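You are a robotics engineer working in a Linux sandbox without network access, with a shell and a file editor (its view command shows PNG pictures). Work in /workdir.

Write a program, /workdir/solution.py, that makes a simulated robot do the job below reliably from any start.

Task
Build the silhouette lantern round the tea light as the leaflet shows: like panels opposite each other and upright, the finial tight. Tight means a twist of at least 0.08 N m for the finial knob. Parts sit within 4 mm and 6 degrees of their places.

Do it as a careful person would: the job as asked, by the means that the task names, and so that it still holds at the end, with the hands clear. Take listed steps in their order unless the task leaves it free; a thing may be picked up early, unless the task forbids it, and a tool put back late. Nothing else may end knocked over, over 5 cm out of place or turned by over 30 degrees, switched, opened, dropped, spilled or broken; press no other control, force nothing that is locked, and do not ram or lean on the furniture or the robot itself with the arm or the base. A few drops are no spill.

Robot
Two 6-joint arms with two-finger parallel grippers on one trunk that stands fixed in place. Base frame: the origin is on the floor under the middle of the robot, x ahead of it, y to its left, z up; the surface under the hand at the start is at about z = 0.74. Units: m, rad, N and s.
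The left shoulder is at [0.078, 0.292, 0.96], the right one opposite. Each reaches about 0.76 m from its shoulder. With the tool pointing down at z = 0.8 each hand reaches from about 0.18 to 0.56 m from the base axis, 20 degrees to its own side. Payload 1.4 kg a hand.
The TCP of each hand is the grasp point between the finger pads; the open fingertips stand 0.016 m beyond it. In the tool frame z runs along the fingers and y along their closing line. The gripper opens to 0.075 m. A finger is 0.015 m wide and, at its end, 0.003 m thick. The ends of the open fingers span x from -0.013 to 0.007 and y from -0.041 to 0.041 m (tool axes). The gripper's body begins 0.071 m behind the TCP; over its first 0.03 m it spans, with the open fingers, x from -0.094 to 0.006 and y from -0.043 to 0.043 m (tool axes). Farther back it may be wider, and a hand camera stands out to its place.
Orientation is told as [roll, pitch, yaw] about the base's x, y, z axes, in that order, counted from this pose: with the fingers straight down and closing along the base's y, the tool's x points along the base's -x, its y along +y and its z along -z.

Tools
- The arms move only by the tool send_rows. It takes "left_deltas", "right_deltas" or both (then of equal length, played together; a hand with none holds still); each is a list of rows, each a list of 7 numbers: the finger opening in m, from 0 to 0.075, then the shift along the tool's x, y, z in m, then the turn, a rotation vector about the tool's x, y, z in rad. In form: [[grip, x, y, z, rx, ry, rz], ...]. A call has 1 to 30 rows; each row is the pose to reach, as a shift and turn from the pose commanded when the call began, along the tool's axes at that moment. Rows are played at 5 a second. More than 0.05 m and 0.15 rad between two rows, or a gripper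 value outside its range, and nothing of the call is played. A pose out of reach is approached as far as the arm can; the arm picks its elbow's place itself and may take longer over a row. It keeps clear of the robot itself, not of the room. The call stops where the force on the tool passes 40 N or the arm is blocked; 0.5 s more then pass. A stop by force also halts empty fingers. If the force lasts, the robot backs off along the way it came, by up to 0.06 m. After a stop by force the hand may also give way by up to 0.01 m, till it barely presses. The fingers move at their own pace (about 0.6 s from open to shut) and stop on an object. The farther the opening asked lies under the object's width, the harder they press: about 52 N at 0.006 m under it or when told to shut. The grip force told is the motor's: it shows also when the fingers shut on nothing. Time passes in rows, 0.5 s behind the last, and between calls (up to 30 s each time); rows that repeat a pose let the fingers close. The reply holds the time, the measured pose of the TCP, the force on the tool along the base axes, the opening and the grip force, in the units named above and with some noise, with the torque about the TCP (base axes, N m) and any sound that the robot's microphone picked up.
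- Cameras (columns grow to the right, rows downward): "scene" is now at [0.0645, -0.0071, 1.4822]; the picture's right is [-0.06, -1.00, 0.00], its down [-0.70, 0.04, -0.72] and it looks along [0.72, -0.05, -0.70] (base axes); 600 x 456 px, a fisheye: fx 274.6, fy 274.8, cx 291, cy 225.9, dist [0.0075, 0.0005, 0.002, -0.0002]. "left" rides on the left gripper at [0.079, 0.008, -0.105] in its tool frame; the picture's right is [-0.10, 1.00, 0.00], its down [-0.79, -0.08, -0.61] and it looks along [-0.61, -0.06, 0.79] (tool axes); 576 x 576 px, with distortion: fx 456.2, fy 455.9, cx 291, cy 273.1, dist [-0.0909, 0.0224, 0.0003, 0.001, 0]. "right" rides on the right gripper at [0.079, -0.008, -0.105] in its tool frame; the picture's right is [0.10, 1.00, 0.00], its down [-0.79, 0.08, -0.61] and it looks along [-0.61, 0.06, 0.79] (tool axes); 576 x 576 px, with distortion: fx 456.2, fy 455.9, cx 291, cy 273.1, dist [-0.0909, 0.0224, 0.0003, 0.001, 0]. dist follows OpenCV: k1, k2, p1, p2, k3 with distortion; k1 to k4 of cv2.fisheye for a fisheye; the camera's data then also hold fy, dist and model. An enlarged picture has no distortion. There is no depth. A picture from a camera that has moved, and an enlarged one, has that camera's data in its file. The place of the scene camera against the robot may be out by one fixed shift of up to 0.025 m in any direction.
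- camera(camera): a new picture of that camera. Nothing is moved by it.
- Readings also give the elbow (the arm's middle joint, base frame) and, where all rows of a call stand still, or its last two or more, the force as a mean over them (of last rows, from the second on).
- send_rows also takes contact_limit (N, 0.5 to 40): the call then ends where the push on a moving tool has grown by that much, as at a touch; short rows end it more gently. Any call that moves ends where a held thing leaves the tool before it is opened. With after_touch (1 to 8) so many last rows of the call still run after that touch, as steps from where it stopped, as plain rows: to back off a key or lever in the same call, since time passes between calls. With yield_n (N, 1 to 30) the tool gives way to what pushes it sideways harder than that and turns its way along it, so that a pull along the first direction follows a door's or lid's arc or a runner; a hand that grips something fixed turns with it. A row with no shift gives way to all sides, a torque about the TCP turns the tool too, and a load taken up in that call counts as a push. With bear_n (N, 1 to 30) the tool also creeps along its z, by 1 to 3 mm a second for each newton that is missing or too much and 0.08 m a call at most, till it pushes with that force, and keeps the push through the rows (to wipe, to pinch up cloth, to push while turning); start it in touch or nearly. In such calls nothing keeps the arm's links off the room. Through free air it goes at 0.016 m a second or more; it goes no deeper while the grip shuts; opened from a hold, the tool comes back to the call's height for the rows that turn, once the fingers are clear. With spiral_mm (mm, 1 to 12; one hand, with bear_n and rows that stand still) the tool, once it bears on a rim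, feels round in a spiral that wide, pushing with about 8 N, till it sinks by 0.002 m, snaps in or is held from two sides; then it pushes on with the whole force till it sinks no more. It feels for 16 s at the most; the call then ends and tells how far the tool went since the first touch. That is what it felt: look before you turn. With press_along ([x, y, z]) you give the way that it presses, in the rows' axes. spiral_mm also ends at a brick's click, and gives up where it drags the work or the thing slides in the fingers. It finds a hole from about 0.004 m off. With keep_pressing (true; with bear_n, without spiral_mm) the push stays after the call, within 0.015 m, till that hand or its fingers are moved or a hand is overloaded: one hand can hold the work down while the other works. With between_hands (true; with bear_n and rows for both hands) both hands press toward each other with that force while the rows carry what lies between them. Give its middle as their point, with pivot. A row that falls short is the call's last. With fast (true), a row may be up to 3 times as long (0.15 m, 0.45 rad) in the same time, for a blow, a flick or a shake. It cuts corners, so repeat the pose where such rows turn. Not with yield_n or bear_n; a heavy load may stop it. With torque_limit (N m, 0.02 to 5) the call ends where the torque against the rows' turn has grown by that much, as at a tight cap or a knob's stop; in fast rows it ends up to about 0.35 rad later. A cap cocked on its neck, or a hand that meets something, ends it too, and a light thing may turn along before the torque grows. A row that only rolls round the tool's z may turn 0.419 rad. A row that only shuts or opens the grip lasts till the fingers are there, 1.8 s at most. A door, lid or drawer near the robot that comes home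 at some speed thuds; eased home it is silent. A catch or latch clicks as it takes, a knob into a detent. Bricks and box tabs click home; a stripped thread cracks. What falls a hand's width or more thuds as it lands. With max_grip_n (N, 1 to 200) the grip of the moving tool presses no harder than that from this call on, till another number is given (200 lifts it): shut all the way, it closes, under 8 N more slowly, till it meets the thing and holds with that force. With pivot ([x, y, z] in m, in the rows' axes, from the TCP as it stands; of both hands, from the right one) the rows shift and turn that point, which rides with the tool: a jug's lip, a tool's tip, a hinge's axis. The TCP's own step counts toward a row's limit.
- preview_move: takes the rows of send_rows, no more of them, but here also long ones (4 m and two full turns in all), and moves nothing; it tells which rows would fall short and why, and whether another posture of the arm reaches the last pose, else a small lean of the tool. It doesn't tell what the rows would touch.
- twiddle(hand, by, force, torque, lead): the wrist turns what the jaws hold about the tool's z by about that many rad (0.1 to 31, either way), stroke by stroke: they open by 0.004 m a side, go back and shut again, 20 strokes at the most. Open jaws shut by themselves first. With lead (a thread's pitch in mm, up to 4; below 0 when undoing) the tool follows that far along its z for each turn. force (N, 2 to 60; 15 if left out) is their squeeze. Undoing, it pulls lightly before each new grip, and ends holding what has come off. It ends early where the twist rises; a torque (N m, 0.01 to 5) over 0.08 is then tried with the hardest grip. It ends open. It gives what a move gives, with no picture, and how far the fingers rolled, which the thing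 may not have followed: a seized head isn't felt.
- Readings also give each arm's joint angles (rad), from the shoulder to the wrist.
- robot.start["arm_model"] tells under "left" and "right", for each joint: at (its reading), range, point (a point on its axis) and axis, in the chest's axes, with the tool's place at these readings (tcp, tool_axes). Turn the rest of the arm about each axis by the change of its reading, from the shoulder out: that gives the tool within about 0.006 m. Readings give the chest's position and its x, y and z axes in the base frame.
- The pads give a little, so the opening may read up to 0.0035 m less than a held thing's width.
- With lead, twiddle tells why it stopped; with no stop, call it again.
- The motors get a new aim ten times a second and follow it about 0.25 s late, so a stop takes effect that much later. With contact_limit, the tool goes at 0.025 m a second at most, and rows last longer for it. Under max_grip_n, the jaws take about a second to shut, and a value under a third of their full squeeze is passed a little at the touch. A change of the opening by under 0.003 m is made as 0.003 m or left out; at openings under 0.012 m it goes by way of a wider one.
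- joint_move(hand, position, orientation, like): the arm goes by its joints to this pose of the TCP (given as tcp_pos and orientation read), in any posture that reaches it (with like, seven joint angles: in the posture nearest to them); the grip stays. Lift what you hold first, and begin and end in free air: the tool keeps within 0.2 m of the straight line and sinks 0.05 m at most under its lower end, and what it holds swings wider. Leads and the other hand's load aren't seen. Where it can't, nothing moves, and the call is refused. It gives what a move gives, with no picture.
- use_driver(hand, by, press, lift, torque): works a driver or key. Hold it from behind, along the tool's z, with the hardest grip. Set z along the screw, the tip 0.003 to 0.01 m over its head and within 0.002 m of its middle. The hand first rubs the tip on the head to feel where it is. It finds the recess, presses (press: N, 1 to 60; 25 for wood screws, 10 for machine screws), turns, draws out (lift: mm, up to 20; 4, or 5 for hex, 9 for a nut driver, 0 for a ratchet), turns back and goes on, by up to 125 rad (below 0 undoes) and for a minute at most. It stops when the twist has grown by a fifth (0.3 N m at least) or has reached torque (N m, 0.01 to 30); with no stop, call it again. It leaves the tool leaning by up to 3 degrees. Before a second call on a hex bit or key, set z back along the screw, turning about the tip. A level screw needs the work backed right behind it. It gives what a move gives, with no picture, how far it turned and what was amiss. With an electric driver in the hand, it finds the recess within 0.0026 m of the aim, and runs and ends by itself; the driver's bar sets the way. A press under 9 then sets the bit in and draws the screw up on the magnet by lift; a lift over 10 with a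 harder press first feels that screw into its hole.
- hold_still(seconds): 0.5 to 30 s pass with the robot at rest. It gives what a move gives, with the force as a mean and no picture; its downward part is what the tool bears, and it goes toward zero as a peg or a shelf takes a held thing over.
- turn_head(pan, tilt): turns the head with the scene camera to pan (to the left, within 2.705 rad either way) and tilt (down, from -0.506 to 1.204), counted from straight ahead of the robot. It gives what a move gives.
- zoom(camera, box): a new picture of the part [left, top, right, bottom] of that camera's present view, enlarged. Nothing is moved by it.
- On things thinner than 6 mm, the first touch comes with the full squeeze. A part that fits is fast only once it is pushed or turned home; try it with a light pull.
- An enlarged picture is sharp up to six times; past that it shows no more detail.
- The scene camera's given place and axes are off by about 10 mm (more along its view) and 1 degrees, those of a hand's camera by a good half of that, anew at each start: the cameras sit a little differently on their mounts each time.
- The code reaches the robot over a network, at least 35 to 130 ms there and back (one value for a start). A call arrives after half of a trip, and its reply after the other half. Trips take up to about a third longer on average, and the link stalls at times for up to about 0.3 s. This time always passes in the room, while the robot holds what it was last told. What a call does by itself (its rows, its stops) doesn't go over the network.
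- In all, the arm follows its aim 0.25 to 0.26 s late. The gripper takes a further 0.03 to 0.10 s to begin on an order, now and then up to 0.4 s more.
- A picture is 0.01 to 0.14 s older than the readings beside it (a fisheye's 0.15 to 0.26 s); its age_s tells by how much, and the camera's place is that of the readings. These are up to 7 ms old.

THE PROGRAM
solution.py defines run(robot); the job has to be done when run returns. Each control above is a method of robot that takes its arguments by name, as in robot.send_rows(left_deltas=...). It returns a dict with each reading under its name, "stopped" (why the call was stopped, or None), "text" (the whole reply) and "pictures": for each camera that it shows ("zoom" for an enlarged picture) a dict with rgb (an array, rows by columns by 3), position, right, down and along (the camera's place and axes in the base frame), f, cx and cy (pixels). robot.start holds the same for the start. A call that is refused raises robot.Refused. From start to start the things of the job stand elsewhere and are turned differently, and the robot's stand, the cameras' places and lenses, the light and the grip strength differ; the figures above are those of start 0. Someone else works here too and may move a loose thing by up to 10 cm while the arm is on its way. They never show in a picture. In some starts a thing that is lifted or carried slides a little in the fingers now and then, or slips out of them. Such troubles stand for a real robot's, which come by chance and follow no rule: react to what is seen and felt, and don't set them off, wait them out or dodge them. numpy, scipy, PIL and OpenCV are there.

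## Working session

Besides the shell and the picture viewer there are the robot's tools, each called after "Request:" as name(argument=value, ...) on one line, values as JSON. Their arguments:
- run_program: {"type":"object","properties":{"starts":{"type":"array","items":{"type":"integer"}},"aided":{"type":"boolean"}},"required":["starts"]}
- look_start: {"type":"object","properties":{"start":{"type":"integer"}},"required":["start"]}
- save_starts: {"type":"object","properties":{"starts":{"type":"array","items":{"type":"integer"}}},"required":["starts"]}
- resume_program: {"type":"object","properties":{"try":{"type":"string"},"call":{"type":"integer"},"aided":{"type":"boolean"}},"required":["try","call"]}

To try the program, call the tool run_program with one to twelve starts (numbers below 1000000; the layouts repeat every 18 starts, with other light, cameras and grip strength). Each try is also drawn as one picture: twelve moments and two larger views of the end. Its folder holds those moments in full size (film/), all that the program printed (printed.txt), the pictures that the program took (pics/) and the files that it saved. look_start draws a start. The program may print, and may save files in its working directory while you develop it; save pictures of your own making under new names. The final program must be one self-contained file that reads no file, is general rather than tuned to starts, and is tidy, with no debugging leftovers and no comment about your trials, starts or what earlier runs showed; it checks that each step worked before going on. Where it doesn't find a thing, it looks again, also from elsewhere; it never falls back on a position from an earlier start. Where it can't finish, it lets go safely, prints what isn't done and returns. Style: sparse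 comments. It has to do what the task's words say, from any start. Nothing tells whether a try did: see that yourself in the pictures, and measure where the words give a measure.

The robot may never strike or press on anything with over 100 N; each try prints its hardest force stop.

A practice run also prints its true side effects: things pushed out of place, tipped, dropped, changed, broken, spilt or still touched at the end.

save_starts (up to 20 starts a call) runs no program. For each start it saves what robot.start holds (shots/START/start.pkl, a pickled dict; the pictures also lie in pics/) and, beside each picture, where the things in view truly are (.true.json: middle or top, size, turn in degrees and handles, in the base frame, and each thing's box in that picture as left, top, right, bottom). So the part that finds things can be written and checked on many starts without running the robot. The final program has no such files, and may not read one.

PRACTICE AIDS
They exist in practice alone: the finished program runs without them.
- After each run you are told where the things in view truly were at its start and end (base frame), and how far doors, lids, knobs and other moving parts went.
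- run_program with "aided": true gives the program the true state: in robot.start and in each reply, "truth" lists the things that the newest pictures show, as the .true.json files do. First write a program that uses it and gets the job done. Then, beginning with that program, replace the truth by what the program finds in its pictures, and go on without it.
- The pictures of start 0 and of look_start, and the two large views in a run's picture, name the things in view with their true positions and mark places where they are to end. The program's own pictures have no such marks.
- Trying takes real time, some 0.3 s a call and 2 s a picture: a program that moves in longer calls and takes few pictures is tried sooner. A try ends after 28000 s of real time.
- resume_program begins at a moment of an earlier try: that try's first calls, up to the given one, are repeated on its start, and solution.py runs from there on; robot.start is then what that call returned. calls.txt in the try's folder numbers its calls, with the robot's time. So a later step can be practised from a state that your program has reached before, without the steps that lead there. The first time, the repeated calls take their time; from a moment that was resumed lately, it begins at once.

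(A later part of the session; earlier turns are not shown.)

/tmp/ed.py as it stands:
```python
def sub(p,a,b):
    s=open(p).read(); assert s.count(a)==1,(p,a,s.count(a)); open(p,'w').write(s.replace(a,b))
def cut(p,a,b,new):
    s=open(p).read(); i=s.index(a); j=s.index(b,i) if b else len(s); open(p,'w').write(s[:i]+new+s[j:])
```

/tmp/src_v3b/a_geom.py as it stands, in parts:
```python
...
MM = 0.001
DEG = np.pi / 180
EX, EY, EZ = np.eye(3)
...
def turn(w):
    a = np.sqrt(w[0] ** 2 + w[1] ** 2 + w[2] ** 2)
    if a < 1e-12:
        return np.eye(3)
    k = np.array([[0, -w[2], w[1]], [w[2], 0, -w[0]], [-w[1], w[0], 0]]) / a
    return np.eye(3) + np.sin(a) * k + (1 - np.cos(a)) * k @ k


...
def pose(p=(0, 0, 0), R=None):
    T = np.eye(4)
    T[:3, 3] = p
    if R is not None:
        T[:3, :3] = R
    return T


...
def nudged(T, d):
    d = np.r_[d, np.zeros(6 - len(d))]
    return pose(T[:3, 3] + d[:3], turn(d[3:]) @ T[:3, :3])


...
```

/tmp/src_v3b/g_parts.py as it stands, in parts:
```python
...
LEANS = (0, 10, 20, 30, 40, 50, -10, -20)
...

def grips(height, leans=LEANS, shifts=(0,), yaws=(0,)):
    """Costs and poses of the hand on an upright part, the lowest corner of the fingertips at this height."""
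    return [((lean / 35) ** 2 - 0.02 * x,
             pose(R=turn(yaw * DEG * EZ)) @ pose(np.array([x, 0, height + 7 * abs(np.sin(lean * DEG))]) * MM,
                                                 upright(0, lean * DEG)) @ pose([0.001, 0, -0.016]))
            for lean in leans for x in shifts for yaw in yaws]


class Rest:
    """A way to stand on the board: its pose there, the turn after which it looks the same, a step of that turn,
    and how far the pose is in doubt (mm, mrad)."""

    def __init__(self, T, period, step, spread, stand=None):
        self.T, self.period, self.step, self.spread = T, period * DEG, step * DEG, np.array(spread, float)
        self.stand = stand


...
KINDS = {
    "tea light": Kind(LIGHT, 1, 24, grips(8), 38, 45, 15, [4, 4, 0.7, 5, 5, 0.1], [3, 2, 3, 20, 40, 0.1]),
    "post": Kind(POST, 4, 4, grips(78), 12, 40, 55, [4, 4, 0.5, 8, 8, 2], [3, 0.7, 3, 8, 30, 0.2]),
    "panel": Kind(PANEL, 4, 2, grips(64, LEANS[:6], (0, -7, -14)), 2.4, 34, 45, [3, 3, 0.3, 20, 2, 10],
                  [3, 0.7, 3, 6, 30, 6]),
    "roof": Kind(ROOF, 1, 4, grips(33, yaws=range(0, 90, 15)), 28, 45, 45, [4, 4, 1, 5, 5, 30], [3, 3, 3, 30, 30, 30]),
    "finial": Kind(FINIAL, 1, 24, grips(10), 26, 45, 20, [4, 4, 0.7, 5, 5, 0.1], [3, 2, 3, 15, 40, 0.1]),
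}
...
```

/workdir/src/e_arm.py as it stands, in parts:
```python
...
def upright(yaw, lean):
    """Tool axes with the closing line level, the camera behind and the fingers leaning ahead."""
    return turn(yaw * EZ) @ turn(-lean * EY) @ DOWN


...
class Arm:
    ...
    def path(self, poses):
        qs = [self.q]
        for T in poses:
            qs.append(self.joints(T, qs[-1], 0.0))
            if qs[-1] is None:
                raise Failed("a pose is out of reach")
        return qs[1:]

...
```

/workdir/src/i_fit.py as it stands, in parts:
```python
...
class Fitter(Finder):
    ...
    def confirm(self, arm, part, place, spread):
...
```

```bash
cd /workdir && cat src/h_survey.py src/j_run.py
```

```text
# ---------------------------------------------------------------- finding the kit with the scene camera

def panorama(robot, f=1250.0):
    """One sharp pinhole picture of the work area, put together from enlarged parts."""
    lens = robot.camera(camera="scene")["pictures"]["scene"]
    eye = told_pose(lens)
    P = apply(inv(eye), box((150, 720), (-540, 540), (750,)))
    low, high = (P[:, :2] / P[:, 2:]).min(0), (P[:, :2] / P[:, 2:]).max(0)
    rgb = np.zeros((*((high - low) * f).astype(int)[::-1], 3), np.uint8)
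    for rows in np.array_split(np.arange(rgb.shape[0]), 2):
        for columns in np.array_split(np.arange(rgb.shape[1]), 4):
            xy = np.stack(np.meshgrid(columns, rows), -1) / f + low
            rim = xy[::len(rows) // 2 - 1, ::len(columns) // 2 - 1].reshape(-1, 2)
            corners = framing(lens, eye, apply(eye, np.c_[rim, np.ones(len(rim))]), 0.008)
            tile = robot.zoom(camera="scene", box=corners)["pictures"]["zoom"]
            at = [xy[..., 1] * tile["f"] + tile["cy"], xy[..., 0] * tile["f"] + tile["cx"]]
            for k in range(3):
                rgb[rows[:, None], columns, k] = ndi.map_coordinates(tile["rgb"][..., k], at, order=1, mode="nearest")
    return dict(tile, rgb=rgb, f=f, cx=-low[0] * f, cy=-low[1] * f)


@lru_cache(1)
def colour_masks(view):
    r, g, b = np.moveaxis(view.soft ** 2, -1, 0)
    red, blue = r / g, b / g
    green = (red < 0.86) & (g > 24)
    level = np.median(g[green]) if green.any() else 60
    plain, warm = (np.abs(red - 1.03) < 0.16) & (blue > 0.75), (red > 0.8) & (blue < 0.4)
    black = np.maximum(r, g) < 0.4 * level
    return {"green": green, "grey": plain & (g > 0.5 * level), "white": plain & (g > 1.3 * level), "black": black,
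            "lit": ~black, "warm": warm, "copper": red > 1.6, "brass": warm & (np.abs(red - 1.32) < 0.3)}


def rim_of(mask):
    """Pixels on the outline of the mask's largest patch."""
    labels, count = ndi.label(ndi.binary_opening(mask, iterations=2))
    if count == 0:
        return np.zeros((0, 2))
    patch = ndi.binary_fill_holes(labels == 1 + np.bincount(labels.ravel())[1:].argmax())
    return np.argwhere(patch & ~ndi.binary_erosion(patch))[:, ::-1].astype(float)


def ground(view, uv, height):
    origin, rays = view.eye.world()[:3, 3], view.rays(uv)
    return origin + rays * (height - origin[2]) / rays[..., 2:]


def find_board(view):
    """The board's pose. The view's camera is set right so that the board lies level."""
    rim, told = rim_of(colour_masks(view)["green"])[::8], view.eye.T
    if len(rim) < 100:
        return None
    rim = rim[(np.c_[rim, np.ones(len(rim))] @ ConvexHull(rim).equations.T).max(1) > -6]
    middle = np.mean(np.percentile(ground(view, rim, BOARD_TOP), [2, 98], axis=0), 0)

    def board(x):
        return pose(middle + [x[6], x[7], 0], turn(x[8] * EZ))

    def misses(x):
        view.eye.T = nudged(told, x[:6])
        beyond = (np.abs(apply(inv(board(x)), ground(view, rim, BOARD_TOP))[:, :2]) - BOARD_HALF).max(1)
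        return np.r_[beyond / MM, x[:6] / 0.015, x[8] / 0.01]

    x = np.zeros(9)
    for scale in (3, 1):
        x = least_squares(misses, x, loss="cauchy", f_scale=scale, x_scale=0.01).x
    return board(x) if (np.abs(misses(x)) < 2).mean() > 0.7 else None


def find_leaflet(view, board):
    """The leaflet stands behind the board: a slab that leans back from its white front edge."""
    white = colour_masks(view)["white"].copy()
    uv = np.argwhere(white)
    P = apply(inv(board), ground(view, uv[:, ::-1], TABLE_TOP))
    white[tuple(uv[(P[:, 0] < BOARD_HALF[0]) | (np.abs(P[:, 1]) > BOARD_HALF[1] + 0.05)].T)] = False
    rim = ground(view, rim_of(ndi.binary_closing(white, iterations=3)), TABLE_TOP)
    if len(rim) < 300:
        return Frame(board @ pose([0.19, 0, 0], turn(15 * DEG * EY)), shape=LEAFLET)
    hull = rim[ConvexHull(rim[:, :2]).vertices]
    a, b = max(zip(hull, np.roll(hull, -1, 0)), key=lambda edge: edge[0][1] - edge[1][1])
    R = turn(np.arctan2(b[0] - a[0], a[1] - b[1]) * EZ)
    along = (rim - a) @ R[:, 1]
    return Frame(pose(a + R[:, 1] * (along.min() + along.max()) / 2, R @ turn(15 * DEG * EY)), shape=LEAFLET)


def covered(view, bodies):
    mask = Image.new("1", tuple(view.size))
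    for body in bodies:
        for piece in body.shape.pieces:
            P = apply(body.world(), piece)
            uv = view.pixels(P[apply(inv(view.eye.world()), P)[:, 2] > 0.02])
            if len(uv) > 2:
                ImageDraw.Draw(mask).polygon([tuple(p) for p in uv[ConvexHull(uv, qhull_options="QJ").vertices]], 1)
    return np.array(mask)


def colour_share(view, masks, look, points):
    uv = view.pixels(points)
    at = np.clip(uv.astype(int), 0, view.size - 1)
    return np.minimum((masks[look[0]][at[..., 1], at[..., 0]] * view.holds(uv, 0)).mean(-1) / look[2], 1)


def likely_poses(view, masks, looks, rest, area, count=10):
    """Where on and round the board the colours suit a thing that rests in this way."""
    board, leaflet = area
    xs, ys = (span(half + 0.11, 0.004) for half in BOARD_HALF)
    spots = apply(board, np.stack(np.meshgrid(xs, ys, [0], indexing="ij"), -1)[:, :, 0])
    behind = apply(inv(leaflet), spots)
    yaws, shares, found = np.arange(0, max(rest.period, 1e-6), 3 * rest.step), [], []
    for yaw in yaws:
        share = (behind[..., 0] < -0.01) | (np.abs(behind[..., 1]) > 0.24)
        for look in looks:
            share = share * colour_share(view, masks, look, spots[:, :, None] + apply(rest.T, look[1]) @ turn(yaw * EZ).T)
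        shares.append(ndi.gaussian_filter(share, 0.7))
    shares = np.array(shares)
    while len(found) < count and shares.max() > 0.35:
        k, i, j = np.unravel_index(shares.argmax(), shares.shape)
        found.append(pose(spots[i, j], turn(yaws[k] * EZ)))
        shares[max(k - 1, 0):k + 2, np.linalg.norm(spots - spots[i, j], axis=-1) < 0.014] = 0
    return found


def likeness(view, body, bodies):
    """How well a body that has just been fitted shows in colours and edges, from 0 to 1."""
    look = LOOKS[body.shape][0]
    points = apply(body.world(), look[1])
    shown = np.all([ray_hits(view.eye.world()[:3, 3], points, b, 2 * MM) > 1 for b in bodies if body not in b.chain()], 0)
    share = colour_share(view, colour_masks(view), look, points[shown]) if shown.mean() > 0.25 else 0
    hits, seen = body.shares.get(view, (0, 0))
    return share ** 0.5 * (seek([view], body, bodies, body.world()[None], 1.2)[1] * seen + hits) / (2 * seen + 24)


def search(view, body, area, known):
    """Moves the body to where it shows best among the known bodies; says whether that is well enough."""
    explained, best = covered(view, [b for b in known if body not in b.chain()]), (0.43, body.T, False)
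    masks = {name: np.where(explained, 0.2 + 0.1 * mask, mask) for name, mask in colour_masks(view).items()}
    shifts = grid(span(0.009, 0.0015), span(0.009, 0.0015), [0], [0], [0], [0])
    for rest in RESTS[body.shape]:
        bodies = known + [body] + [Frame(np.eye(4), parent=body, shape=stand) for stand in [rest.stand] if stand]
        for spot in likely_poses(view, masks, LOOKS[body.shape], rest, area):
            trials = []
            for yaw in span(min(4 * rest.step, rest.period / 2), rest.step):
                body.T = spot @ pose(R=turn(yaw * EZ)) @ rest.T
                trials.append(seek([view], body, bodies, shifts @ body.T, 1.2))
            body.T, body.spread = max(trials, key=lambda t: t[1])[0], rest.spread * MM
            fit([view], bodies, 0.002, [(view, body)])
            body.spread = None
            best = max(best, (likeness(view, body, bodies), body.T, True), key=lambda t: t[0])
    body.quality, body.T, found = best
    return found


def figure_of(view, panel):
    """A butterfly's wings cover what is bare paper beside a fir."""
    paper, metal, wings = (np.median(view.colours(view.pixels(apply(panel.world(), box(xs, (0,), zs))))[:, 2])
                           for xs, zs in (((-15, 15), (70, 74)), ((-3, 3), (40, 44)), ((-20, -17, 17, 20), (53, 56))))
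    panel.ratio = (wings - metal) / (paper - metal)
    return "fir" if 2 * wings > paper + metal else "butterfly"


class Finder(Bench):
    def parts(self, name):
        return [b for b in self.things if isinstance(b, Part) and b.name == name]

    def overview(self):
        for arm in self.arms:
            self.travel(arm, arm.wide)
        return View(panorama(self.robot), self.head)

    def known(self):
        return [b for b in self.bodies() if b.shape not in (BOARD, LEAFLET)]

    def find_more(self, view, name):
        while len(self.parts(name)) < KINDS[name].count:
            part = Part(name, np.eye(4))
            if not search(view, part, self.area, self.known()):
                break
            part.figure = figure_of(view, part) if name == "panel" else None
            note("found", name, part.figure, part.quality, getattr(part, "ratio", 0.0), gap(self.base.T, part.T) * 1000)
            self.things.append(part)

    def first_survey(self):
        """Sets up the world from the scene camera: the board, the leaflet, the base and the parts in their stands."""
        for arm in self.arms:
            arm.jump(arm.wide)
        self.base = Frame(np.eye(4), shape=BASE)
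        for pan, tilt in ((0, 1.1), (0, 1.0), (0.25, 1.1), (-0.25, 1.1)):
            self.robot.turn_head(pan=pan, tilt=tilt)
            view = View(panorama(self.robot))
            board = find_board(view)
            if board is not None:
                leaflet = find_leaflet(view, board)
                self.head, self.area = view.eye, (board, leaflet.T)
                if search(view, self.base, self.area, self.known()):
                    break
        else:
            raise Failed("the base isn't to be seen")
        self.base.T = squared(self.base.T, np.eye(4), 4)
        self.things = [self.base, Frame(np.eye(4), parent=self.base, shape=HOLES), Frame(board, shape=BOARD), leaflet]
        note("base", self.base.quality, twist_of(self.base.T) * 1000, "leaflet", gap(self.base.T, leaflet.T) * 1000)
        for name in ("roof", "post", "panel"):
            self.find_more(view, name)
        self.things += [Frame(pose(p.T[:3, 3], level_axes(p.T)), shape=HOLDER) for p in self.parts("panel")]
        feet = np.array([post.T[:3, 3] for post in self.parts("post")])
        if len(feet) > 1:
            along = np.linalg.svd(feet - feet.mean(0))[2][0]
            self.rack = pose(feet.mean(0), turn(np.arctan2(-along[0], along[1]) * EZ))
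            self.things.append(Frame(self.rack, shape=RACK))
        self.find_parts(view)

    def find_parts(self, view):
        for name in ("roof", "post", "panel", "tea light", "finial"):
            self.find_more(view, name)
        for post in self.parts("post"):
            if post.parent is None and self.rack is not None and abs(apply(inv(self.rack), post.T[:3, 3])[0]) < 0.006:
                post.T = pose(post.T[:3, 3], self.rack[:3, :3])

    def survey(self):
        """Finds the base and all the loose parts anew."""
        view, before = self.overview(), self.base.T
        self.things = [b for b in self.things if not isinstance(b, Part) or b.parent]
        search(view, self.base, self.area, [b for b in self.known() if b is not self.base])
        self.base.T = squared(self.base.T, before, 4)
        note("base moved", self.base.quality, gap(before, self.base.T) * 1000)
        if np.abs(gap(before, self.base.T) * [1, 1, 0, 0, 0, 0.05]).max() < 2 * MM:
            self.base.T = before
        self.find_parts(view)

    def loose(self, name, figure=None):
        """Parts of a kind that are yet to be fitted. Where none is known, the cameras look for one."""
        def found():
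            return [p for p in self.parts(name) if not p.fitted and p.figure == figure]

        if not found():
            self.survey()
        for x, y in ((0.1, 0.25), (0.1, -0.25), (0.1, 0), (-0.1, 0.2), (-0.1, -0.2)):
            if found():
                break
            arm, point = self.arms[y < 0], apply(self.area[0], [x, y, 0])
            patch = point + box((-80, 0, 80), (-80, 0, 80), (20,))
            for q in sorted(self.lookouts(arm, point, (0.25, 0.4)), key=lambda q: self.unseen(arm, q, patch))[:1]:
                self.travel(arm, q)
                self.find_more(arm.view(patch, 0.05), name)
        if not found():
            raise Failed("the %s isn't to be seen" % name)
        return found()


# ---------------------------------------------------------------- the job

class Job(Fitter):
    def __init__(self, robot):
        super().__init__(robot)
        self.steps = [("tea light", None, "fit_light", ())]
        self.steps += [("post", None, "fit_post", (corner,)) for corner in CORNERS]
        self.steps += [("panel", "fir", "fit_panel", (side,)) for side in (EX, -EX)]
        self.steps += [("panel", "butterfly", "fit_panel", (side,)) for side in (EY, -EY)]
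        self.steps += [("roof", None, "fit_roof", ()), ("finial", None, "fit_finial", ())]

    def prepare(self):
        self.first_survey()
        for arm in self.arms:
            self.park(arm)
            if not arm.calibrate():
                self.travel(arm, arm.wide)
                if not arm.calibrate():
                    raise Failed("the %s hand's camera doesn't show its fingers" % arm.name)
        for arm in self.arms:
            self.tune(arm)
            note("tuned", len(arm.sightings), arm.lash, arm.errors * 1000)
        self.trunk.T = pose(np.mean([arm.errors[6:9] for arm in self.arms], 0))

    def attempt(self, name, figure, method, place):
        def order(part):
            x, y, _ = part.world()[:3, 3] - self.base.T[:3, 3]
            return part.parent is None, -y if name == "post" else -x

        getattr(self, method)(min(self.loose(name, figure), key=order), *place)

    def get_clear(self, arm):
        if arm.grip == 0 and not arm.load:
            arm.set_grip(min(arm.width + 0.015, OPEN))
        for _ in range(6):
            if self.room(arm).clearance(arm.q) < 0.012:
                arm.rise(0.02)

    def recover(self):
        for arm in self.arms:
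            self.get_clear(arm)
        self.survey()

    def build(self):
        failures = 0
        while self.steps:
            try:
                if failures:
                    self.recover()
                self.attempt(*self.steps[0])
            except (Failed, self.robot.Refused) as trouble:
                note("TROUBLE", str(trouble))
                failures += 1
                if failures == 6:
                    raise
            else:
                failures, self.steps, self.picks = 0, self.steps[1:], []

    def put_back(self, arm):
        part = arm.load
        self.get_clear(arm)
        self.go(arm, nudged(part.origin, part.kind.rise * EZ) @ inv(part.T))
        arm.push(part.origin, 10, ANY, -EZ, ANY)
        self.release(arm)

    def leave(self):
        """Puts back what the hands hold and takes them away from the work."""
        for arm in self.arms:
            for action in (self.put_back,) * bool(arm.load) + (self.get_clear, self.park):
                try:
                    action(arm)
                except (Failed, self.robot.Refused) as trouble:
                    print("The %s arm: %s." % (arm.name, trouble))


def run(robot):
    job = Job(robot)
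    try:
        job.prepare()
        job.build()
    except (Failed, robot.Refused) as trouble:
        print("Stopped: %s. Not fitted: %s." % (trouble, ", ".join(" ".join(filter(None, s[1::-1])) for s in job.steps)))
    job.leave()
```

```bash
cd /workdir && cat src/i_fit.py
```

```text
# ---------------------------------------------------------------- fitting the parts

class Fitter(Finder):
    def spot(self, arm, part):
        """Finds a standing part from the hand that hovers over it."""
        view, slack = arm.view(corners_of(part), 0.018), part.kind.slack * MM
        lines = [span(2.6 * s, step) if s > 2 * step else [0] for s, step in zip(slack, (0.0012,) * 3 + (0.014,) * 3)]
        if part.name == "panel":
            lines[0], lines[3] = span(0.006, 0.002), span(0.12, 0.02)
        before = part.T
        part.T, _ = seek([view], part, self.bodies(), part.T @ grid(*lines))
        support = self.measure([view], {part: part.kind.slack}, 0.002)
        note("spot", part.name, support, twist_of(inv(before) @ part.T) * 1000)
        if support < 0.45:
            part.T = before
            raise Failed("the %s isn't where it was" % part.name)

    def take(self, part, uses):
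        """Has a hand hold the part for one of its uses; tells the arm and that use's place."""
        for arm in self.arms:
            if arm.load is part:
                poses, place = self.best_use(self.open_room(arm, part), part, inv(part.T), uses)[1]
                break
        else:
            part.T, part.parent, part.seat = part.world(), None, None
            arm, R, grip, (poses, place) = self.plan(part, uses)
            self.pick(arm, part, R, grip)
        self.set_errand(arm, [P @ inv(part.T) for P in poses])
        return arm, place

    def pick(self, arm, part, R, grip):
        kind = part.kind
        part.T = part.T @ R
        self.picks.append((arm, part.T @ grip))
        arm.set_grip(kind.wide, max_grip_n=kind.force)
        self.go(arm, nudged(part.T @ grip, kind.rise * EZ))
        self.spot(arm, part)
        arm.reach(nudged(part.T @ grip, kind.rise * EZ), 2.5 * MM)
        for _ in range(3):
            arm.reach(part.T @ grip, 1.5 * MM, tries=1)
            miss = twist_of(grip @ inv(arm.hand.T) @ part.T)
            if np.linalg.norm(gap(arm.hand.T, part.T @ grip)[:3]) > 0.009:
                arm.rise(kind.rise / 2)
                raise Failed("the fingers don't get round the " + part.name)
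        arm.set_grip(0)
        arm.play([], rest=3)
        note("take", arm.name, np.round(np.arcsin(grip[0, 2]) / DEG), miss * 1000, arm.width)
        if not -0.006 < arm.width - kind.width < 0.002 or arm.width < 0.0006:
            arm.set_grip(kind.wide)
            arm.rise(kind.rise)
            raise Failed("the %s isn't in the fingers" % part.name)
        part.origin = part.T
        part.T = inv(grip) @ twist(miss * [1, 0, 1, 0, 1, 0] if part.name != "roof" else miss)
        part.parent, arm.load = arm.hand, part
        arm.rise(kind.rise + 0.005)

    def bring(self, arm, place, points):
        """Carries the load to a pose over its place and measures it there."""
        part = arm.load
        self.go(arm, place @ inv(part.T))
        self.watch(arm, apply(place, points))
        self.see(arm)

    def see(self, arm, free=None):
        self.look(corners_of(arm.load), free, arm.load)
        if arm.load.support < 0.4:
            raise Failed("the %s isn't seen in the hand" % arm.load.name)

    def line_up(self, arm, place, point, tolerance, tries=3):
        """Holds the load at a pose, till a point of it is seen within tolerance of where it belongs."""
        for _ in range(tries):
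            arm.reach(place @ inv(arm.load.T), tolerance, apply(arm.load.T, point), 5)
            self.see(arm)
            miss = apply(arm.load.world(), point) - apply(place, point)
            note("line up", miss * 1000, gap(place, arm.load.world())[3:] * 1000, arm.load.support)
            if np.abs(miss * [1, 1, 0.5]).max() < tolerance:
                break

    def lift(self, arm, place, height):
        arm.rise(height - gap(place, arm.load.world())[2])

    def release(self, arm):
        part = arm.load
        arm.relax()
        part.T, part.parent, arm.load, arm.errand = part.world(), None, None, []
        arm.set_grip(part.kind.free)
        arm.rise(part.kind.rise)

    def inspect(self, arm, points, free, good, held=None):
        """Looks, if need be from several sides, till what is seen passes a test."""
        tried, expected = [], {body: body.T for body in free}
        for _ in range(3):
            for body in free:
                body.T = expected[body]
            if tried:
                self.watch(arm, points, tried)
            tried.append(self.other(arm).q)
            self.look(points, free, held)
            if good():
                return True
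        return False

    def confirm(self, arm, part, place, spread):
        def sits():
            miss = gap(place, part.T)
            note("confirm", part.name, part.support, miss * 1000)
            return part.support > 0.4 and np.linalg.norm(miss[:3]) < 3.5 * MM and np.linalg.norm(miss[3:]) < 5 * DEG

        part.T = place
        part.fitted = self.inspect(arm, corners_of(part), {part: spread}, sits)
        if part.fitted or part.support > 0.6:
            part.T, part.seat, part.parent = inv(self.base.T) @ part.T, inv(self.base.T) @ place, self.base
        if not part.fitted:
            raise Failed("the %s doesn't sit in its place" % part.name)

    def stir(self, arm, place, radius, force):
        """Feels round with the load while it bears down, so that it can drop into a place that is just beside it."""
        ring = [nudged(place, [radius * np.cos(a), radius * np.sin(a), 0]) for a in np.arange(13) * np.pi / 6]
        arm.press([P @ inv(arm.load.T) for P in ring + [place]], arm.load.T[:3, 3], -force * EZ)

    def fit_light(self, light):
        arm, seat = self.take(light, light_uses(self.base.T))
        self.bring(arm, nudged(seat, 0.03 * EZ), lathe([(19, 0), (19, 18)], 6))

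        def seated():
            self.see(arm)
            miss = gap(seat, light.world())
            note("light down", miss * 1000)
            return miss[2] < 4.2 * MM and np.linalg.norm(miss[:2]) < 2.5 * MM

        for radius in (2, 3, 4, 3):
            self.line_up(arm, nudged(seat, 0.011 * EZ), ANY, 1.2 * MM)
            arm.push(nudged(seat, -MM * EZ), 5, ANY, -EZ, ANY)
            if not seated():
                self.stir(arm, nudged(seat, 2 * MM * EZ), radius * MM, 0.5)
                if not seated():
                    self.lift(arm, seat, 0.012)
                    continue
            self.release(arm)
            return self.confirm(arm, light, seat, [2, 2, 2, 40, 40, 0.1])
        raise Failed("the tea light doesn't go into the ring")

    def fit_post(self, post, corner):
        """Sets a corner of the tilted post into the socket's corner, and rights it from there."""
        arm, (socket, way) = self.take(post, post_uses(self.base.T, corner))
        low, ahead = 5.7 * MM * way, socket[:3, :3] @ unit(way)

        def offset(tag):
            """How far the low corner stands beyond its place, towards the two walls and up (mm)."""
            self.see(arm)
            P = inv(socket) @ post.world()
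            note(tag, (apply(P, low) - low) * (way + EZ) * 1000, turn_of(P) * 1000, post.support)
            return (apply(P, low) - low) * (way + EZ) / MM

        def push(aim, tilt, rows, force, start):
            arm.push(nudged(post_pose(socket, way, 0, 0, tilt), socket[:3, :3] @ (aim * (way + EZ)) * MM), rows, low, force, start)

        sink = 3
        for _ in range(6):
            self.bring(arm, post_pose(socket, way, 3.5, 20), box((-6, 6), (-6, 6), (-20, 0, 20, 50)))
            self.line_up(arm, post_pose(socket, way, 3.5, 5), low, 2 * MM)
            aim, force = np.array([0.5, 0.5, -sink]), -0.5 * EZ
            push(aim - [4, 4, 0], POST_TILT, 4, force, ANY)
            for last in (False, False, True):
                for side in (0.6, -0.6, 0):
                    force, start = 2 * unit(ahead + side * np.cross(EZ, ahead)) - 0.5 * EZ, force
                    push(aim, POST_TILT, 3, force, start)
                beyond = offset("corner")
                short = beyond[:2] < -0.95
                if last or beyond[:2].max() > 2.5 or not short.any() and beyond[2] < -1.5:
                    break
                aim += [*(2 * short), -1.5 * (not short.any())]
            if np.abs(beyond[:2]).max() < 2.5:
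                force, start = 1.2 * ahead - 2 * EZ, force
                push(aim - 2 * EZ, 0, 10, force, start)
                push(-21 * EZ, 0, 6, -2.5 * EZ, force)
                if offset("down")[2] < -16:
                    self.release(arm)
                    return self.confirm(arm, post, nudged(socket, -0.02 * EZ), [0.5, 0.5, 2, 30, 30, 0.2])
            else:
                sink = np.clip(sink + (1.5 if beyond[:2].max() > 2.5 else -1), 1, 7)
            self.lift(arm, socket, 0.02)
        raise Failed("the post doesn't go into its socket")

    def fit_panel(self, panel, side):
        """Hooks the tilted panel's low corner into the first post's groove, levels it, swings its other edge
        into the second groove and lets it down."""
        arm, slot = self.take(panel, panel_uses(self.base.T, side))
        posts = [b for b in self.things if b.shape is POST]
        posts = [min(posts, key=lambda p: np.linalg.norm(p.world()[:3, 3] - apply(slot, s * SOCKET * EX))) for s in (-1, 1)]
        first, back = -32.5 * MM * EX, -0.8 * slot[:3, 0]
        loose = {post: [0.3, 0.3, 0.1, 30, 30, 0.2] for post in posts}

        def offsets(tag):
            """How far each edge stands from the middle of its post's top, along the panel and across it (mm)."""
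            self.see(arm, loose)
            tops = np.array([apply(inv(panel.world()) @ post.world(), 108 * MM * EZ) for post in posts]) / MM
            note(tag, apply(inv(slot) @ panel.world(), first) * 1000, "tops", *tops[:, :2], np.array([b.support for b in [panel] + posts]))
            return np.abs(tops[:, 0]) - 32.5, tops[:, 1]

        def hook():
            self.line_up(arm, panel_pose(slot, -26, 0, 93, 12), first, 1.5 * MM)
            arm.carry(panel_pose(slot, -26, 0, 81, 12))
            arm.push(panel_pose(slot, -33, 0, 81, 12), 4, first, back, ANY)
            for _ in range(4):
                along, across = offsets("hook")
                if 1 < along[0] < 4.5 and abs(across[0]) < 1.8:
                    return True
                if along[0] < 4.5 or abs(across[0]) > 5:
                    return False
                arm.push(panel_pose(slot, -33.5, 6 * np.sign(across[0]), 81, 12), 7, first, back)
                arm.push(panel_pose(slot, -35, 0, 81, 12), 5, first, back)

        def centred(z):
            """With one edge in its groove, wipes the other over its post's face till the post drops onto it."""
            for _ in range(5):
                along, across = offsets("centre")
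                inside = (along > 1) & (along < 5) & (np.abs(across) < np.where(along < 4.4, 3, 1.6))
                if inside.all():
                    return True
                free = inside.argmin()
                if not inside.any() or along[free] < 4.5 or abs(across[free]) > 6:
                    return False
                side = 1 if free else -1
                x = np.clip(-0.5 * side - 0.5 * (apply(inv(slot), panel.world()[:3, 3])[0] / MM + 0.5 * side), -1.5, 1.5)
                level = panel_pose(slot, x - 32.5, 0, z)
                for swing in (4.5 * DEG * side * np.sign(across[free]), 0):
                    arm.slide(swung(level, apply(level, side * first), swing * EZ) @ inv(panel.T), 1.5 * MM)

        def lower():
            arm.push(panel_pose(slot, -36, 0, 78), 10, first, back)
            for x, z in ((-33, 76), (-32.5, 45)):
                arm.carry(panel_pose(slot, x, 0, z))
                if not centred(z):
                    return False
            arm.carry(panel_pose(slot, -32.5, 0, 0))
            self.see(arm, loose)
            return gap(slot, panel.world())[2] < 6 * MM

        for _ in range(6):
            self.bring(arm, panel_pose(slot, -26.5, 0, 102, 12), box((-32, 0, 32), (0,), (-20, 0, 30)))
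            if hook() and lower():
                self.release(arm)
                return self.confirm(arm, panel, slot, [0.03, 1, 2, 30, 10, 10])
            self.lift(arm, slot, 0.102)
        raise Failed("the panel doesn't go into its grooves")

    def fit_roof(self, roof):
        arm, seat = self.take(roof, roof_uses(self.base.T))
        self.bring(arm, nudged(seat, 0.025 * EZ), box((-46, 46), (-46, 46), (0, 8)))
        for radius in (2, 4, 5, 5):
            self.line_up(arm, nudged(seat, 0.012 * EZ), ANY, 1.2 * MM)
            arm.push(nudged(seat, -MM * EZ), 5, ANY, -1.5 * EZ, ANY)
            self.stir(arm, nudged(seat, -MM * EZ), radius * MM, 2)
            self.see(arm)
            miss = gap(seat, roof.world())
            note("roof round", miss * 1000)
            if miss[2] + 0.05 * np.abs(miss[3:5]).sum() < 3 * MM:
                self.release(arm)
                return self.confirm(arm, roof, seat, [2, 2, 2, 30, 30, 30])
        raise Failed("the roof doesn't go over the posts")

    def start_finial(self, finial, roof):
        """Sets the finial on the stud and gives it a first turn."""
        arm, top = self.take(finial, finial_uses(roof.world() @ pose(STUD_TOP * EZ)))
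        loose = {roof: [2, 2, 0.5, 5, 5, 30]}

        def at(height, angle):
            return pose(apply(roof.world(), (STUD_TOP + height * MM) * EZ), top[:3, :3] @ turn(angle * EZ))

        def clear():
            return min(finial.support, roof.support) > 0.55

        def seated(tag):
            miss = apply(inv(roof.world()), finial.world()[:3, 3]) - STUD_TOP * EZ
            note(tag, miss * 1000, twist_of(roof.T) * 1000, finial.support, roof.support)
            return np.linalg.norm(miss[:2]) < 1.1 * MM and miss[2] < -0.4 * MM

        def stroke(start, end, force):
            arm.press([at(-1.5, a) @ inv(finial.T) for a in np.linspace(start, end, 13)[1:]], finial.T[:3, 3], -force * EZ)

        def caught():
            """Once turned, the finial may hold the roof: it is only lifted again where it is plainly off the stud."""
            with suppress(Failed):
                stroke(0.7, -0.7, 2)
                if self.inspect(arm, corners_of(finial), loose, clear, finial) and not seated("turned"):
                    stroke(-0.7, 0.9, 0)
                    return False
            return True

        for _ in range(8):
            self.bring(arm, at(15, 0.7), lathe([(11, -20), (11, 0), (13, 15)], 6))
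            if not self.inspect(arm, corners_of(finial), loose, clear, finial):
                raise Failed("the finial isn't seen over the roof")
            self.line_up(arm, at(3.5, 0.7), ANY, 0.7 * MM)
            arm.push(at(-3, 0.7), 4, ANY, -EZ, ANY)
            if self.inspect(arm, corners_of(finial), loose, clear, finial) and seated("down") and caught():
                if arm.load:
                    self.release(arm)
                finial.seat, finial.parent = pose(STUD_TOP * EZ), roof
                finial.T = nudged(finial.seat, -1.2 * MM * EZ)
                return
            self.lift(arm, at(0, 0), 0.015)
        raise Failed("the finial doesn't go on the stud")

    def stroke_range(self, room, hold, middle):
        """The angles between which the hand can turn round the finial with ease."""
        def easy(angle):
            q = room.arm.joints(hold(angle), margin=0.1)
            return q is not None and q[2] > 0.65 and room.clearance(q, KINDS["finial"].wide) > 0.02

        ends = [middle, middle]
        for k, step in enumerate((0.1, -0.1)):
            while abs(ends[k] - middle) < 1.45 and easy(middle) and easy(ends[k] + step):
                ends[k] += step
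        return ends

    def plan_strokes(self, finial, roof):
        """The arm, the grip and the middle angle that allow long strokes with little lean."""
        options = []
        for arm in self.arms:
            room = Room(arm, [b for b in self.things if b not in (finial, roof)])
            bearing = np.arctan2(*(finial.world()[:3, 3] - arm.points[0])[1::-1])
            for cost, grip in finial.kind.holds:
                for middle in bearing + np.array([0, -0.4, 0.4]):
                    ends = self.stroke_range(room, lambda a: pose(finial.world()[:3, 3], turn(a * EZ)) @ grip, middle)
                    options.append((cost + 2 * (ends[1] - ends[0]) + 0.1 * abs(middle - bearing), arm, grip, middle, ends))
        return min(options, key=lambda option: option[0])[1:]

    def fit_finial(self, finial):
        """Screws the finial down in strokes, till the fingers slip on it at a twist well above the one asked."""
        roof, = self.parts("roof")
        if finial.parent is not roof:
            self.start_finial(finial, roof)
        arm, grip, angle, ends = self.plan_strokes(finial, roof)
        points, free = np.r_[corners_of(finial), corners_of(roof)], {roof: [2, 2, 0.5, 5, 5, 30], finial: [0.3, 0.3, 0.6, 1, 1, 0.1]}

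        def axis(a, centre=None):
            x, y, z = finial.world()[:3, 3]
            return pose([x, y, z] if centre is None else [*centre[:2, 3], z], turn(a * EZ))

        def check():
            if not self.inspect(arm, points, free, lambda: min(finial.support, roof.support) > 0.45):
                self.things.remove(finial)
                raise Failed("the finial isn't seen on the roof")

        self.set_errand(arm, [axis(a) @ grip for a in np.linspace(*ends, 5)])
        arm.set_grip(finial.kind.wide)
        self.go(arm, nudged(axis(angle) @ grip, 0.035 * EZ))
        self.watch(arm, points)
        check()
        arm.reach(nudged(axis(angle) @ grip, 0.035 * EZ), 2.5 * MM)
        arm.slide(axis(angle) @ grip)
        room = Room(arm, [b for b in self.things if b not in (finial, roof)], self.other(arm))
        ends = self.stroke_range(room, lambda a: axis(a) @ grip, angle)
        note("ends", arm.name, np.round(np.arcsin(grip[0, 2]) / DEG), angle, *ends)
        force = 26
        for _ in range(int(60 / max(ends[0] - ends[1], 0.8))):
            arm.follow(arm.path([axis(a) @ grip for a in np.linspace(angle, ends[0], 18)[1:]]))
            check()
            note("regrip", gap(arm.hand.T, axis(ends[0]) @ grip)[:3] * 1000, (finial.T[:3, 3] - STUD_TOP * EZ) * 1000, twist_of(roof.T) * 1000, finial.support, roof.support)
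            arm.reach(axis(ends[0]) @ grip, 1.8 * MM)
            arm.set_grip(0, max_grip_n=force)
            held, depth, twists = inv(arm.hand.T) @ axis(ends[0]), (STUD_TOP - finial.T[2, 3]) / MM, [0, 0]
            for piece in np.array_split(np.linspace(*ends, 25)[1:], 6 if depth > 5.5 else 1):
                arm.press([axis(a, self.base.T) @ inv(held) for a in piece], held[:3, 3], -EZ)
                angle = piece[-1]
                twists.append(arm.reply[arm.name + "_moment"][2])
                if depth > 5.5 and min(twists[-2:]) > np.median(arm.idle_twists or 0.12) + 0.11:
                    note("tight", np.array(twists), np.median(arm.idle_twists or 0.12))
                    return self.leave_finial(arm, finial, roof, free)
            note("stroke", arm.width, np.array(twists))
            if depth < 5.5:
                arm.idle_twists.append(twists[-1])
            force = min(force + 5 * (depth > 6.8), 40)
            arm.relax()
            arm.set_grip(finial.kind.wide)
        raise Failed("the finial doesn't get tight")

    def leave_finial(self, arm, finial, roof, free):
        """The posts have play in their sockets: stands the lantern straight before letting go."""
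        seat = self.base.T @ pose(ROOF_SEAT * EZ)
        arm.relax()
        for _ in range(3):
            self.look(corners_of(roof), free)
            miss = gap(roof.world(), seat) * [1, 1, 0, 0, 0, 1]
            miss[5] = wrap(miss[5], 90 * DEG)
            note("straighten", miss * 1000)
            if np.linalg.norm(miss[:2]) < 1.5 * MM and abs(miss[5]) < 1.5 * DEG:
                break
            before = arm.hand.T
            arm.slide(nudged(swung(before, roof.world()[:3, 3], miss[3:]), miss[:3]))
            roof.T = inv(self.base.T) @ nudged(roof.world(), miss * 0.7)
        arm.relax()
        arm.set_grip(finial.kind.wide)
        arm.rise(0.035)
        finial.fitted = True
```

```bash
cd /workdir && grep -l "slipped" runs/0{19,20,21,22,23,25}_*/notes.txt 2>/dev/null | while read f; do echo "== $f"; grep -B3 -A6 "slipped" $f | cut -c1-170; done | head -120; cat dev/main.py; cat dev/plans.py
```

```text
== runs/021_start43/notes.txt
 121 f47 spot post 0.62 [ 3.2  0.9  1.8  2.2 10.4  1.8]
 125 f47 take left 30.0 [-0.7 -0.3 -1.  -1.   3.8  1.1] 0.0116
   [call 126 send_rows] stopped in row 8 (left hand): the held thing left the tool; the commanded pose is now the measured one | stopped in row 8 (left hand): the held th
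 126 f47 TROUBLE the post has slipped out of the fingers
 143 f47 base moved 0.83 [ 0.3  0.2 -0.   0.   0.   2.7]
 143 f47 found roof None 0.72 0.0 [ -93.1 -145.4  -26.1   -0.     0.   -82.5]
 143 f47 found post None 0.77 0.0 [ 55.9 224.  -26.1   0.3  -0.3  11.7]
 143 f47 found post None 0.75 0.0 [ 55.5 133.6 -26.1   4.2  -0.3   7. ]
 143 f47 found post None 0.74 0.0 [ 55.6 178.4 -26.1   0.7  -0.4  -1.1]
 143 f47 found panel fir 0.77 0.97 [  86.7 -150.8  -27.2  -53.2  -53.  1571.9]
== runs/022_start44/notes.txt
 458 f277 spot roof 0.9 [0.2 0.8 0.4 1.3 1.4 6.7]
 463 f277 take right 0.0 [-1.8 -0.5 -1.3 -2.6  8.  -0.3] 0.0266
   [call 464 send_rows] stopped in row 8 (right hand): the held thing left the tool; the commanded pose is now the measured one | stopped in row 8 (right hand): the held 
 464 f277 TROUBLE the roof has slipped out of the fingers
 479 f277 base moved 0.43 [0. 0. 0. 0. 0. 0.]
 479 f277 found roof None 0.7 0.0 [-102.7 -189.1  -26.1   -0.     0.  1620.8]
 479 f277 found finial None 0.74 0.0 [-131.7   -4.1  -26.1    0.     0.    -1.2]
## checkpoint 9+ call 479 t 711.4
 483 f278 spot roof 0.88 [-0.6  0.9  0.4  1.2  2.6  2. ]
 486 f278 take right 0.0 [ 1.4  0.4  1.7  4.2 -8.6 -1.9] 0.027
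== runs/022_start51/notes.txt
 166 f78 spot post 0.82 [-2.   0.3 -1.2  5.1 -6.9 -1.5]
 170 f78 take left 10.0 [-2.2  1.4 -1.2  6.4  9.7  0. ] 0.0115
   [call 171 send_rows] stopped in row 8 (left hand): the held thing left the tool; the commanded pose is now the measured one | stopped in row 8 (left hand): the held th
 171 f78 TROUBLE the post has slipped out of the fingers
 186 f78 base moved 0.85 [-0.1   0.1  -0.02  0.    0.    0.22]
 186 f78 found roof None 0.68 0.0 [ -84.8 -164.7  -26.1   -0.     0.  -217.5]
 186 f78 found post None 0.73 0.0 [ 54.8 178.6 -26.1   2.2   0.1  14.6]
 186 f78 found post None 0.73 0.0 [  54.9  133.4  -26.1    1.1   -1.5 1580. ]
 186 f78 found post None 0.71 0.0 [  53.9  222.9  -26.1    3.1   -2.1 1609.1]
 186 f78 found panel butterfly 0.77 -0.0002 [  -4.1 -150.5  -26.2  -61.1  -61.2 1567.9]
== runs/023_start61/notes.txt
 874 f538 base moved 0.43 [0. 0. 0. 0. 0. 0.]
## checkpoint 10+++++ call 874 t 1188.7
   [call 876 send_rows] stopped in row 11 (left hand): the held thing left the tool; the commanded pose is now the measured one | stopped in row 11 (left hand): the held 
 876 f538 TROUBLE the finial has slipped out of the fingers
 876 f538 GIVE UP the finial has slipped out of the fingers
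calls 882 cpu 225 fits 538
== runs/025_start59/notes.txt
 172 f88 line up [-4.2  0.5 -3.3] [ 6.4 30.2 -8.4] 0.93
 176 f91 line up [-0.3  0.6 -2. ] [ 6.9  1.1 -2.7] 0.9
   [call 178 send_rows] stopped in row 4 (left hand): the held thing left the tool; the commanded pose is now the measured one | stopped in row 4 (left hand): the held th
 178 f91 TROUBLE the post has slipped out of the fingers
 193 f91 base moved 0.7 [-0.2 -0.2 -0.  -0.   0.  -1.2]
 193 f91 found roof None 0.74 0.0 [ -96.6 -262.9  -26.1   -0.     0.   302.2]
 193 f91 found post None 0.72 0.0 [  55.3  133.1  -26.1    0.2   -0.2 1561.8]
 193 f91 found panel fir 0.84 0.96 [  86.9 -150.7  -26.   -80.3  -80.3 1568.7]
 193 f91 found panel butterfly 0.83 0.0162 [  -3.9 -150.7  -26.1  -86.2  -86.1 1569.9]
 193 f91 found panel butterfly 0.8 -0.0104 [  87.4 -251.4  -26.   -91.2  -83.2 1566.4]

_attempt = Job.attempt
def _logged_attempt(s, *a):
    key = '%d' % (11 - len(s.steps))
    while key in STATES: key += '+'
    checkpoint(key, s); return _attempt(s, *a)
Job.attempt = _logged_attempt
_recover = Job.recover
def _logged_recover(s):
    STATES['r%d' % s.robot.n] = (s.robot.n, dumps(s)); return _recover(s)
Job.recover = _logged_recover
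_panorama = panorama
def panorama(robot):
    p = _panorama(robot); Image.fromarray(p['rgb']).save('pano%d.png' % robot.n); p['call'] = 'pano%d' % robot.n; return p
def dev_main(robot):
    if 'STATE' in globals():
        job = restore(robot)
    else:
        job = Job(robot); job.prepare()
    try:
        job.build(); note('DONE', robot.t)
    except Failed as e:
        note('GIVE UP', str(e))
    job.leave()
from dev.off import *
def desc(a,G,poses):
    Q=[a.joints(P@G) for P in poses]
    return '%s%d:%.2f'%(a.name[0],round(np.degrees(np.arcsin(np.clip(-G[2,0],-1,1)))),min(q[2] for q in Q))
def one(pat):
    r=Run(pat); job=r.load(r.states['0'][1]); job.picks=[]; out=[]; t=time.time(); B=job.base.T
    for name,figure,method,place in job.steps:
        def order(part):
            x,y,_=part.world()[:3,3]-B[:3,3]; return part.parent is None,-y if name=='post' else -x
        part=min([p for p in job.parts(name) if not p.fitted and p.figure==figure],key=order)
        uses={'tea light':lambda:light_uses(B),'post':lambda:post_uses(B,*place),'panel':lambda:panel_uses(B,*place),'roof':lambda:roof_uses(B),'finial':lambda:finial_uses(B@pose(.136*EZ))}[name]()
        try:
            a,R,G,(poses,pl)=job.plan(part,uses); out.append(desc(a,G,poses+[part.T@R]))
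        except Failed: out.append('FAIL'); poses,pl=uses[0]
        part.T=nudged(pl[0],-.02*EZ) if name=='post' else pl; part.fitted=True
    a,G,m,e=job.plan_strokes(part,job.parts('roof')[0]); out.append('%s%d %.1f'%(a.name[0],round(np.degrees(np.arcsin(-G[2,0]))),e[0]-e[1]))
    return '%s %2d %3.0fs '%(pat,int(pat.split('start')[1])%18,time.time()-t)+' '.join(out)
if __name__=='__main__':
    import multiprocessing as mp
    pats={int(d.split('start')[1])%18:os.path.basename(d) for d in sorted(glob.glob('/workdir/runs/02[123]*'))}
    with mp.Pool(2) as P:
        for s in P.imap(one,[pats[k] for k in sorted(pats)]): print(s,flush=True)
```

```bash
cd /workdir && cat dev/ed.py && python3 - <<'E'
import sys; sys.path.insert(0,'/workdir')
from dev.ed import *
p='src/g_parts.py'
cut(p,'def grips(','class Rest:','''def grips(heights, leans=LEANS, shifts=(0,), yaws=(0,)):
    """Costs and poses of the hand on an upright part, the lowest corner of the fingertips at one of these heights."""
    return [((lean / 35) ** 2 + 0.02 * abs(x) + 0.06 * (z - heights[0]),
             pose(R=turn(yaw * DEG * EZ)) @ pose(np.array([x, 0, z + 7 * abs(np.sin(lean * DEG))]) * MM,
                                                 upright(0, lean * DEG)) @ pose([0.001, 0, -0.016]))
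            for z in heights for lean in leans for x in shifts for yaw in yaws]


''')
sub(p,'grips(8)','grips([8])'); sub(p,'grips(78)','grips([62, 70, 78])'); sub(p,'grips(64, ','grips([55, 64], '); sub(p,'grips(33,','grips([33],'); sub(p,'grips(10)','grips([10])')
p='src/i_fit.py'
sub(p,'''            aim, force = np.array([0.5, 0.5, -sink]), -0.5 * EZ
''','''            aim, force = np.array([0.5, 0.5, -sink]), -1.2 * EZ
''')
sub(p,'''        sink = 3
''','''        sink, weight = 3, 2
''')
sub(p,'''                force, start = 1.2 * ahead - 2 * EZ, force
''','''                force, start = 1.2 * ahead - weight * EZ, force
''')
sub(p,'''                    return self.confirm(arm, post, nudged(socket, -0.02 * EZ), [0.5, 0.5, 2, 30, 30, 0.2])
''','''                    return self.confirm(arm, post, nudged(socket, -0.02 * EZ), [0.5, 0.5, 2, 30, 30, 0.2])
                weight = min(weight + 1.5, 5)
''')
E
sed -i "s/return '%s%d:%.2f'%(a.name\[0\],round(np.degrees(np.arcsin(np.clip(-G\[2,0\],-1,1)))),min(q\[2\] for q in Q))/return '%s%d@%d:%.2f'%(a.name[0],round(np.degrees(np.arcsin(np.clip(-G[2,0],-1,1)))),round((G@[0,0,.016,1])[2]*1000),min(q[2] for q in Q))/" dev/plans.py
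./build.sh dev/main.py && PYTHONPATH=/workdir timeout 560 python3 dev/plans.py
```

```text
def sub(p,a,b):
    s=open(p).read(); assert s.count(a)==1,(p,a,s.count(a)); open(p,'w').write(s.replace(a,b))
def cut(p,a,b,new):
    s=open(p).read(); i=s.index(a); j=s.index(b,i) if b else len(s); open(p,'w').write(s[:i]+new+s[j:])
2162 solution.py
022_start54  0  21s l0@8:1.25 l10@63:1.02 l0@62:1.09 l0@62:1.19 l0@62:1.37 r20@57:1.01 r10@56:1.21 r20@57:0.98 r10@56:1.22 r-10@34:1.15 l10@11:1.11 l10 3.0
022_start55  1  21s l0@8:1.03 l20@64:1.05 l10@63:1.09 l0@62:0.94 l0@62:1.16 r30@58:0.83 r20@57:1.13 r30@58:0.93 r20@57:1.13 r20@35:0.99 l20@12:1.10 l10 2.9
023_start56  2  16s l0@8:1.00 l30@65:1.05 l20@64:1.06 l10@63:0.87 l0@62:1.06 r40@59:0.77 r20@57:0.90 r30@58:0.70 r20@57:0.92 r30@36:1.19 l20@12:0.85 l20 2.2
023_start57  3  16s l0@8:1.51 l0@62:1.06 l0@62:1.17 l0@62:1.44 l0@62:1.52 l20@57:0.90 r20@57:1.14 r30@58:0.78 r20@57:1.13 l0@33:1.27 l10@11:1.38 l0 3.0
023_start58  4  17s l0@8:1.04 l30@65:0.98 l10@63:0.94 l10@63:0.84 l0@62:1.12 r10@56:1.26 r10@56:1.61 r10@56:1.32 r10@56:1.58 r0@33:1.37 l20@12:0.95 r0 3.0
023_start59  5  17s l-20@11:1.27 l0@62:1.10 l0@62:1.28 l0@62:1.39 l0@62:1.46 r25@58:0.87 r10@56:0.93 r30@58:0.87 r10@56:0.98 r-10@34:0.94 l10@11:1.34 l0 3.0
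023_start60  6  24s l0@8:1.03 l30@65:1.07 l20@64:1.08 l10@63:0.90 l0@62:1.09 r45@68:0.76 r20@57:0.76 r35@67:0.74 r20@57:0.79 r30@36:1.03 l20@12:0.87 l20 2.3
023_start61  7  22s l40@12:0.97 l50@67:0.82 l30@65:0.78 r30@65:1.12 l20@64:0.95 r10@56:1.24 r10@56:1.62 r10@56:1.34 r10@56:1.54 r0@33:1.34 l40@14:0.90 r0 3.0
023_start62  8  26s l0@8:0.96 l20@64:0.98 l10@63:1.04 l10@63:1.13 l0@62:1.23 r10@56:1.08 r10@56:1.46 r10@56:1.12 r10@56:1.45 r0@33:1.32 l20@12:1.14 r10 3.0
023_start63  9  26s l0@8:1.25 l10@63:1.02 l0@62:1.08 l0@62:1.18 l0@62:1.36 r20@57:1.02 r10@56:1.22 r20@57:1.00 r10@56:1.22 r10@34:0.93 l30@13:1.33 l10 3.0
021_start46 10  29s r0@8:1.02 l50@67:0.95 l30@65:0.76 l30@65:0.78 l20@64:0.94 r30@58:0.86 r10@56:1.13 r20@57:1.00 r10@56:1.03 r-10@34:1.00 l40@14:0.89 r20 2.7
021_start47 11  26s r0@8:1.22 l40@66:0.96 l20@64:0.83 l20@64:0.83 l10@63:1.01 r10@56:1.02 r10@56:1.45 r10@56:1.12 r10@56:1.40 r0@33:1.27 l30@13:0.95 r10 3.0
021_start48 12  29s r0@8:1.04 l50@67:0.98 l30@65:0.85 l30@65:0.82 l20@64:0.97 r30@58:0.72 r10@56:1.06 r20@57:0.91 r10@56:0.93 r20@35:1.11 r30@13:1.09 r20 2.3
021_start49 13  22s l0@8:1.03 l30@65:1.08 l10@63:0.89 l10@63:0.94 l0@62:1.04 r20@57:0.85 r10@56:1.18 r20@57:1.02 r10@56:1.15 r-10@34:1.16 l20@12:1.01 l20 2.7
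022_start50 14  23s l0@8:1.03 l20@64:0.96 l10@63:1.02 l10@63:1.13 l0@62:1.21 r10@56:1.03 r10@56:1.42 r10@56:1.05 r10@56:1.40 r0@33:1.28 l20@12:1.13 r10 3.0
022_start51 15  23s l0@8:1.01 l30@65:0.97 l10@63:0.87 l20@64:1.05 l0@62:1.08 r10@56:1.22 r10@56:1.59 r10@56:1.28 r10@56:1.54 r0@33:1.46 l20@12:0.92 r10 3.0
022_start52 16  27s l-10@9:0.90 l40@66:0.99 l20@64:0.76 l20@64:0.85 l20@64:1.21 r40@59:0.72 r20@57:0.97 r30@58:0.90 r20@57:1.00 r20@35:0.82 l30@13:0.85 r30 2.2
022_start53 17  22s l0@8:1.23 l10@63:0.99 l0@62:1.16 l0@62:1.16 l0@62:1.33 r20@57:1.02 r10@56:1.22 r20@57:0.97 r10@56:1.21 r10@34:0.92 l10@11:1.10 l10 3.0
```

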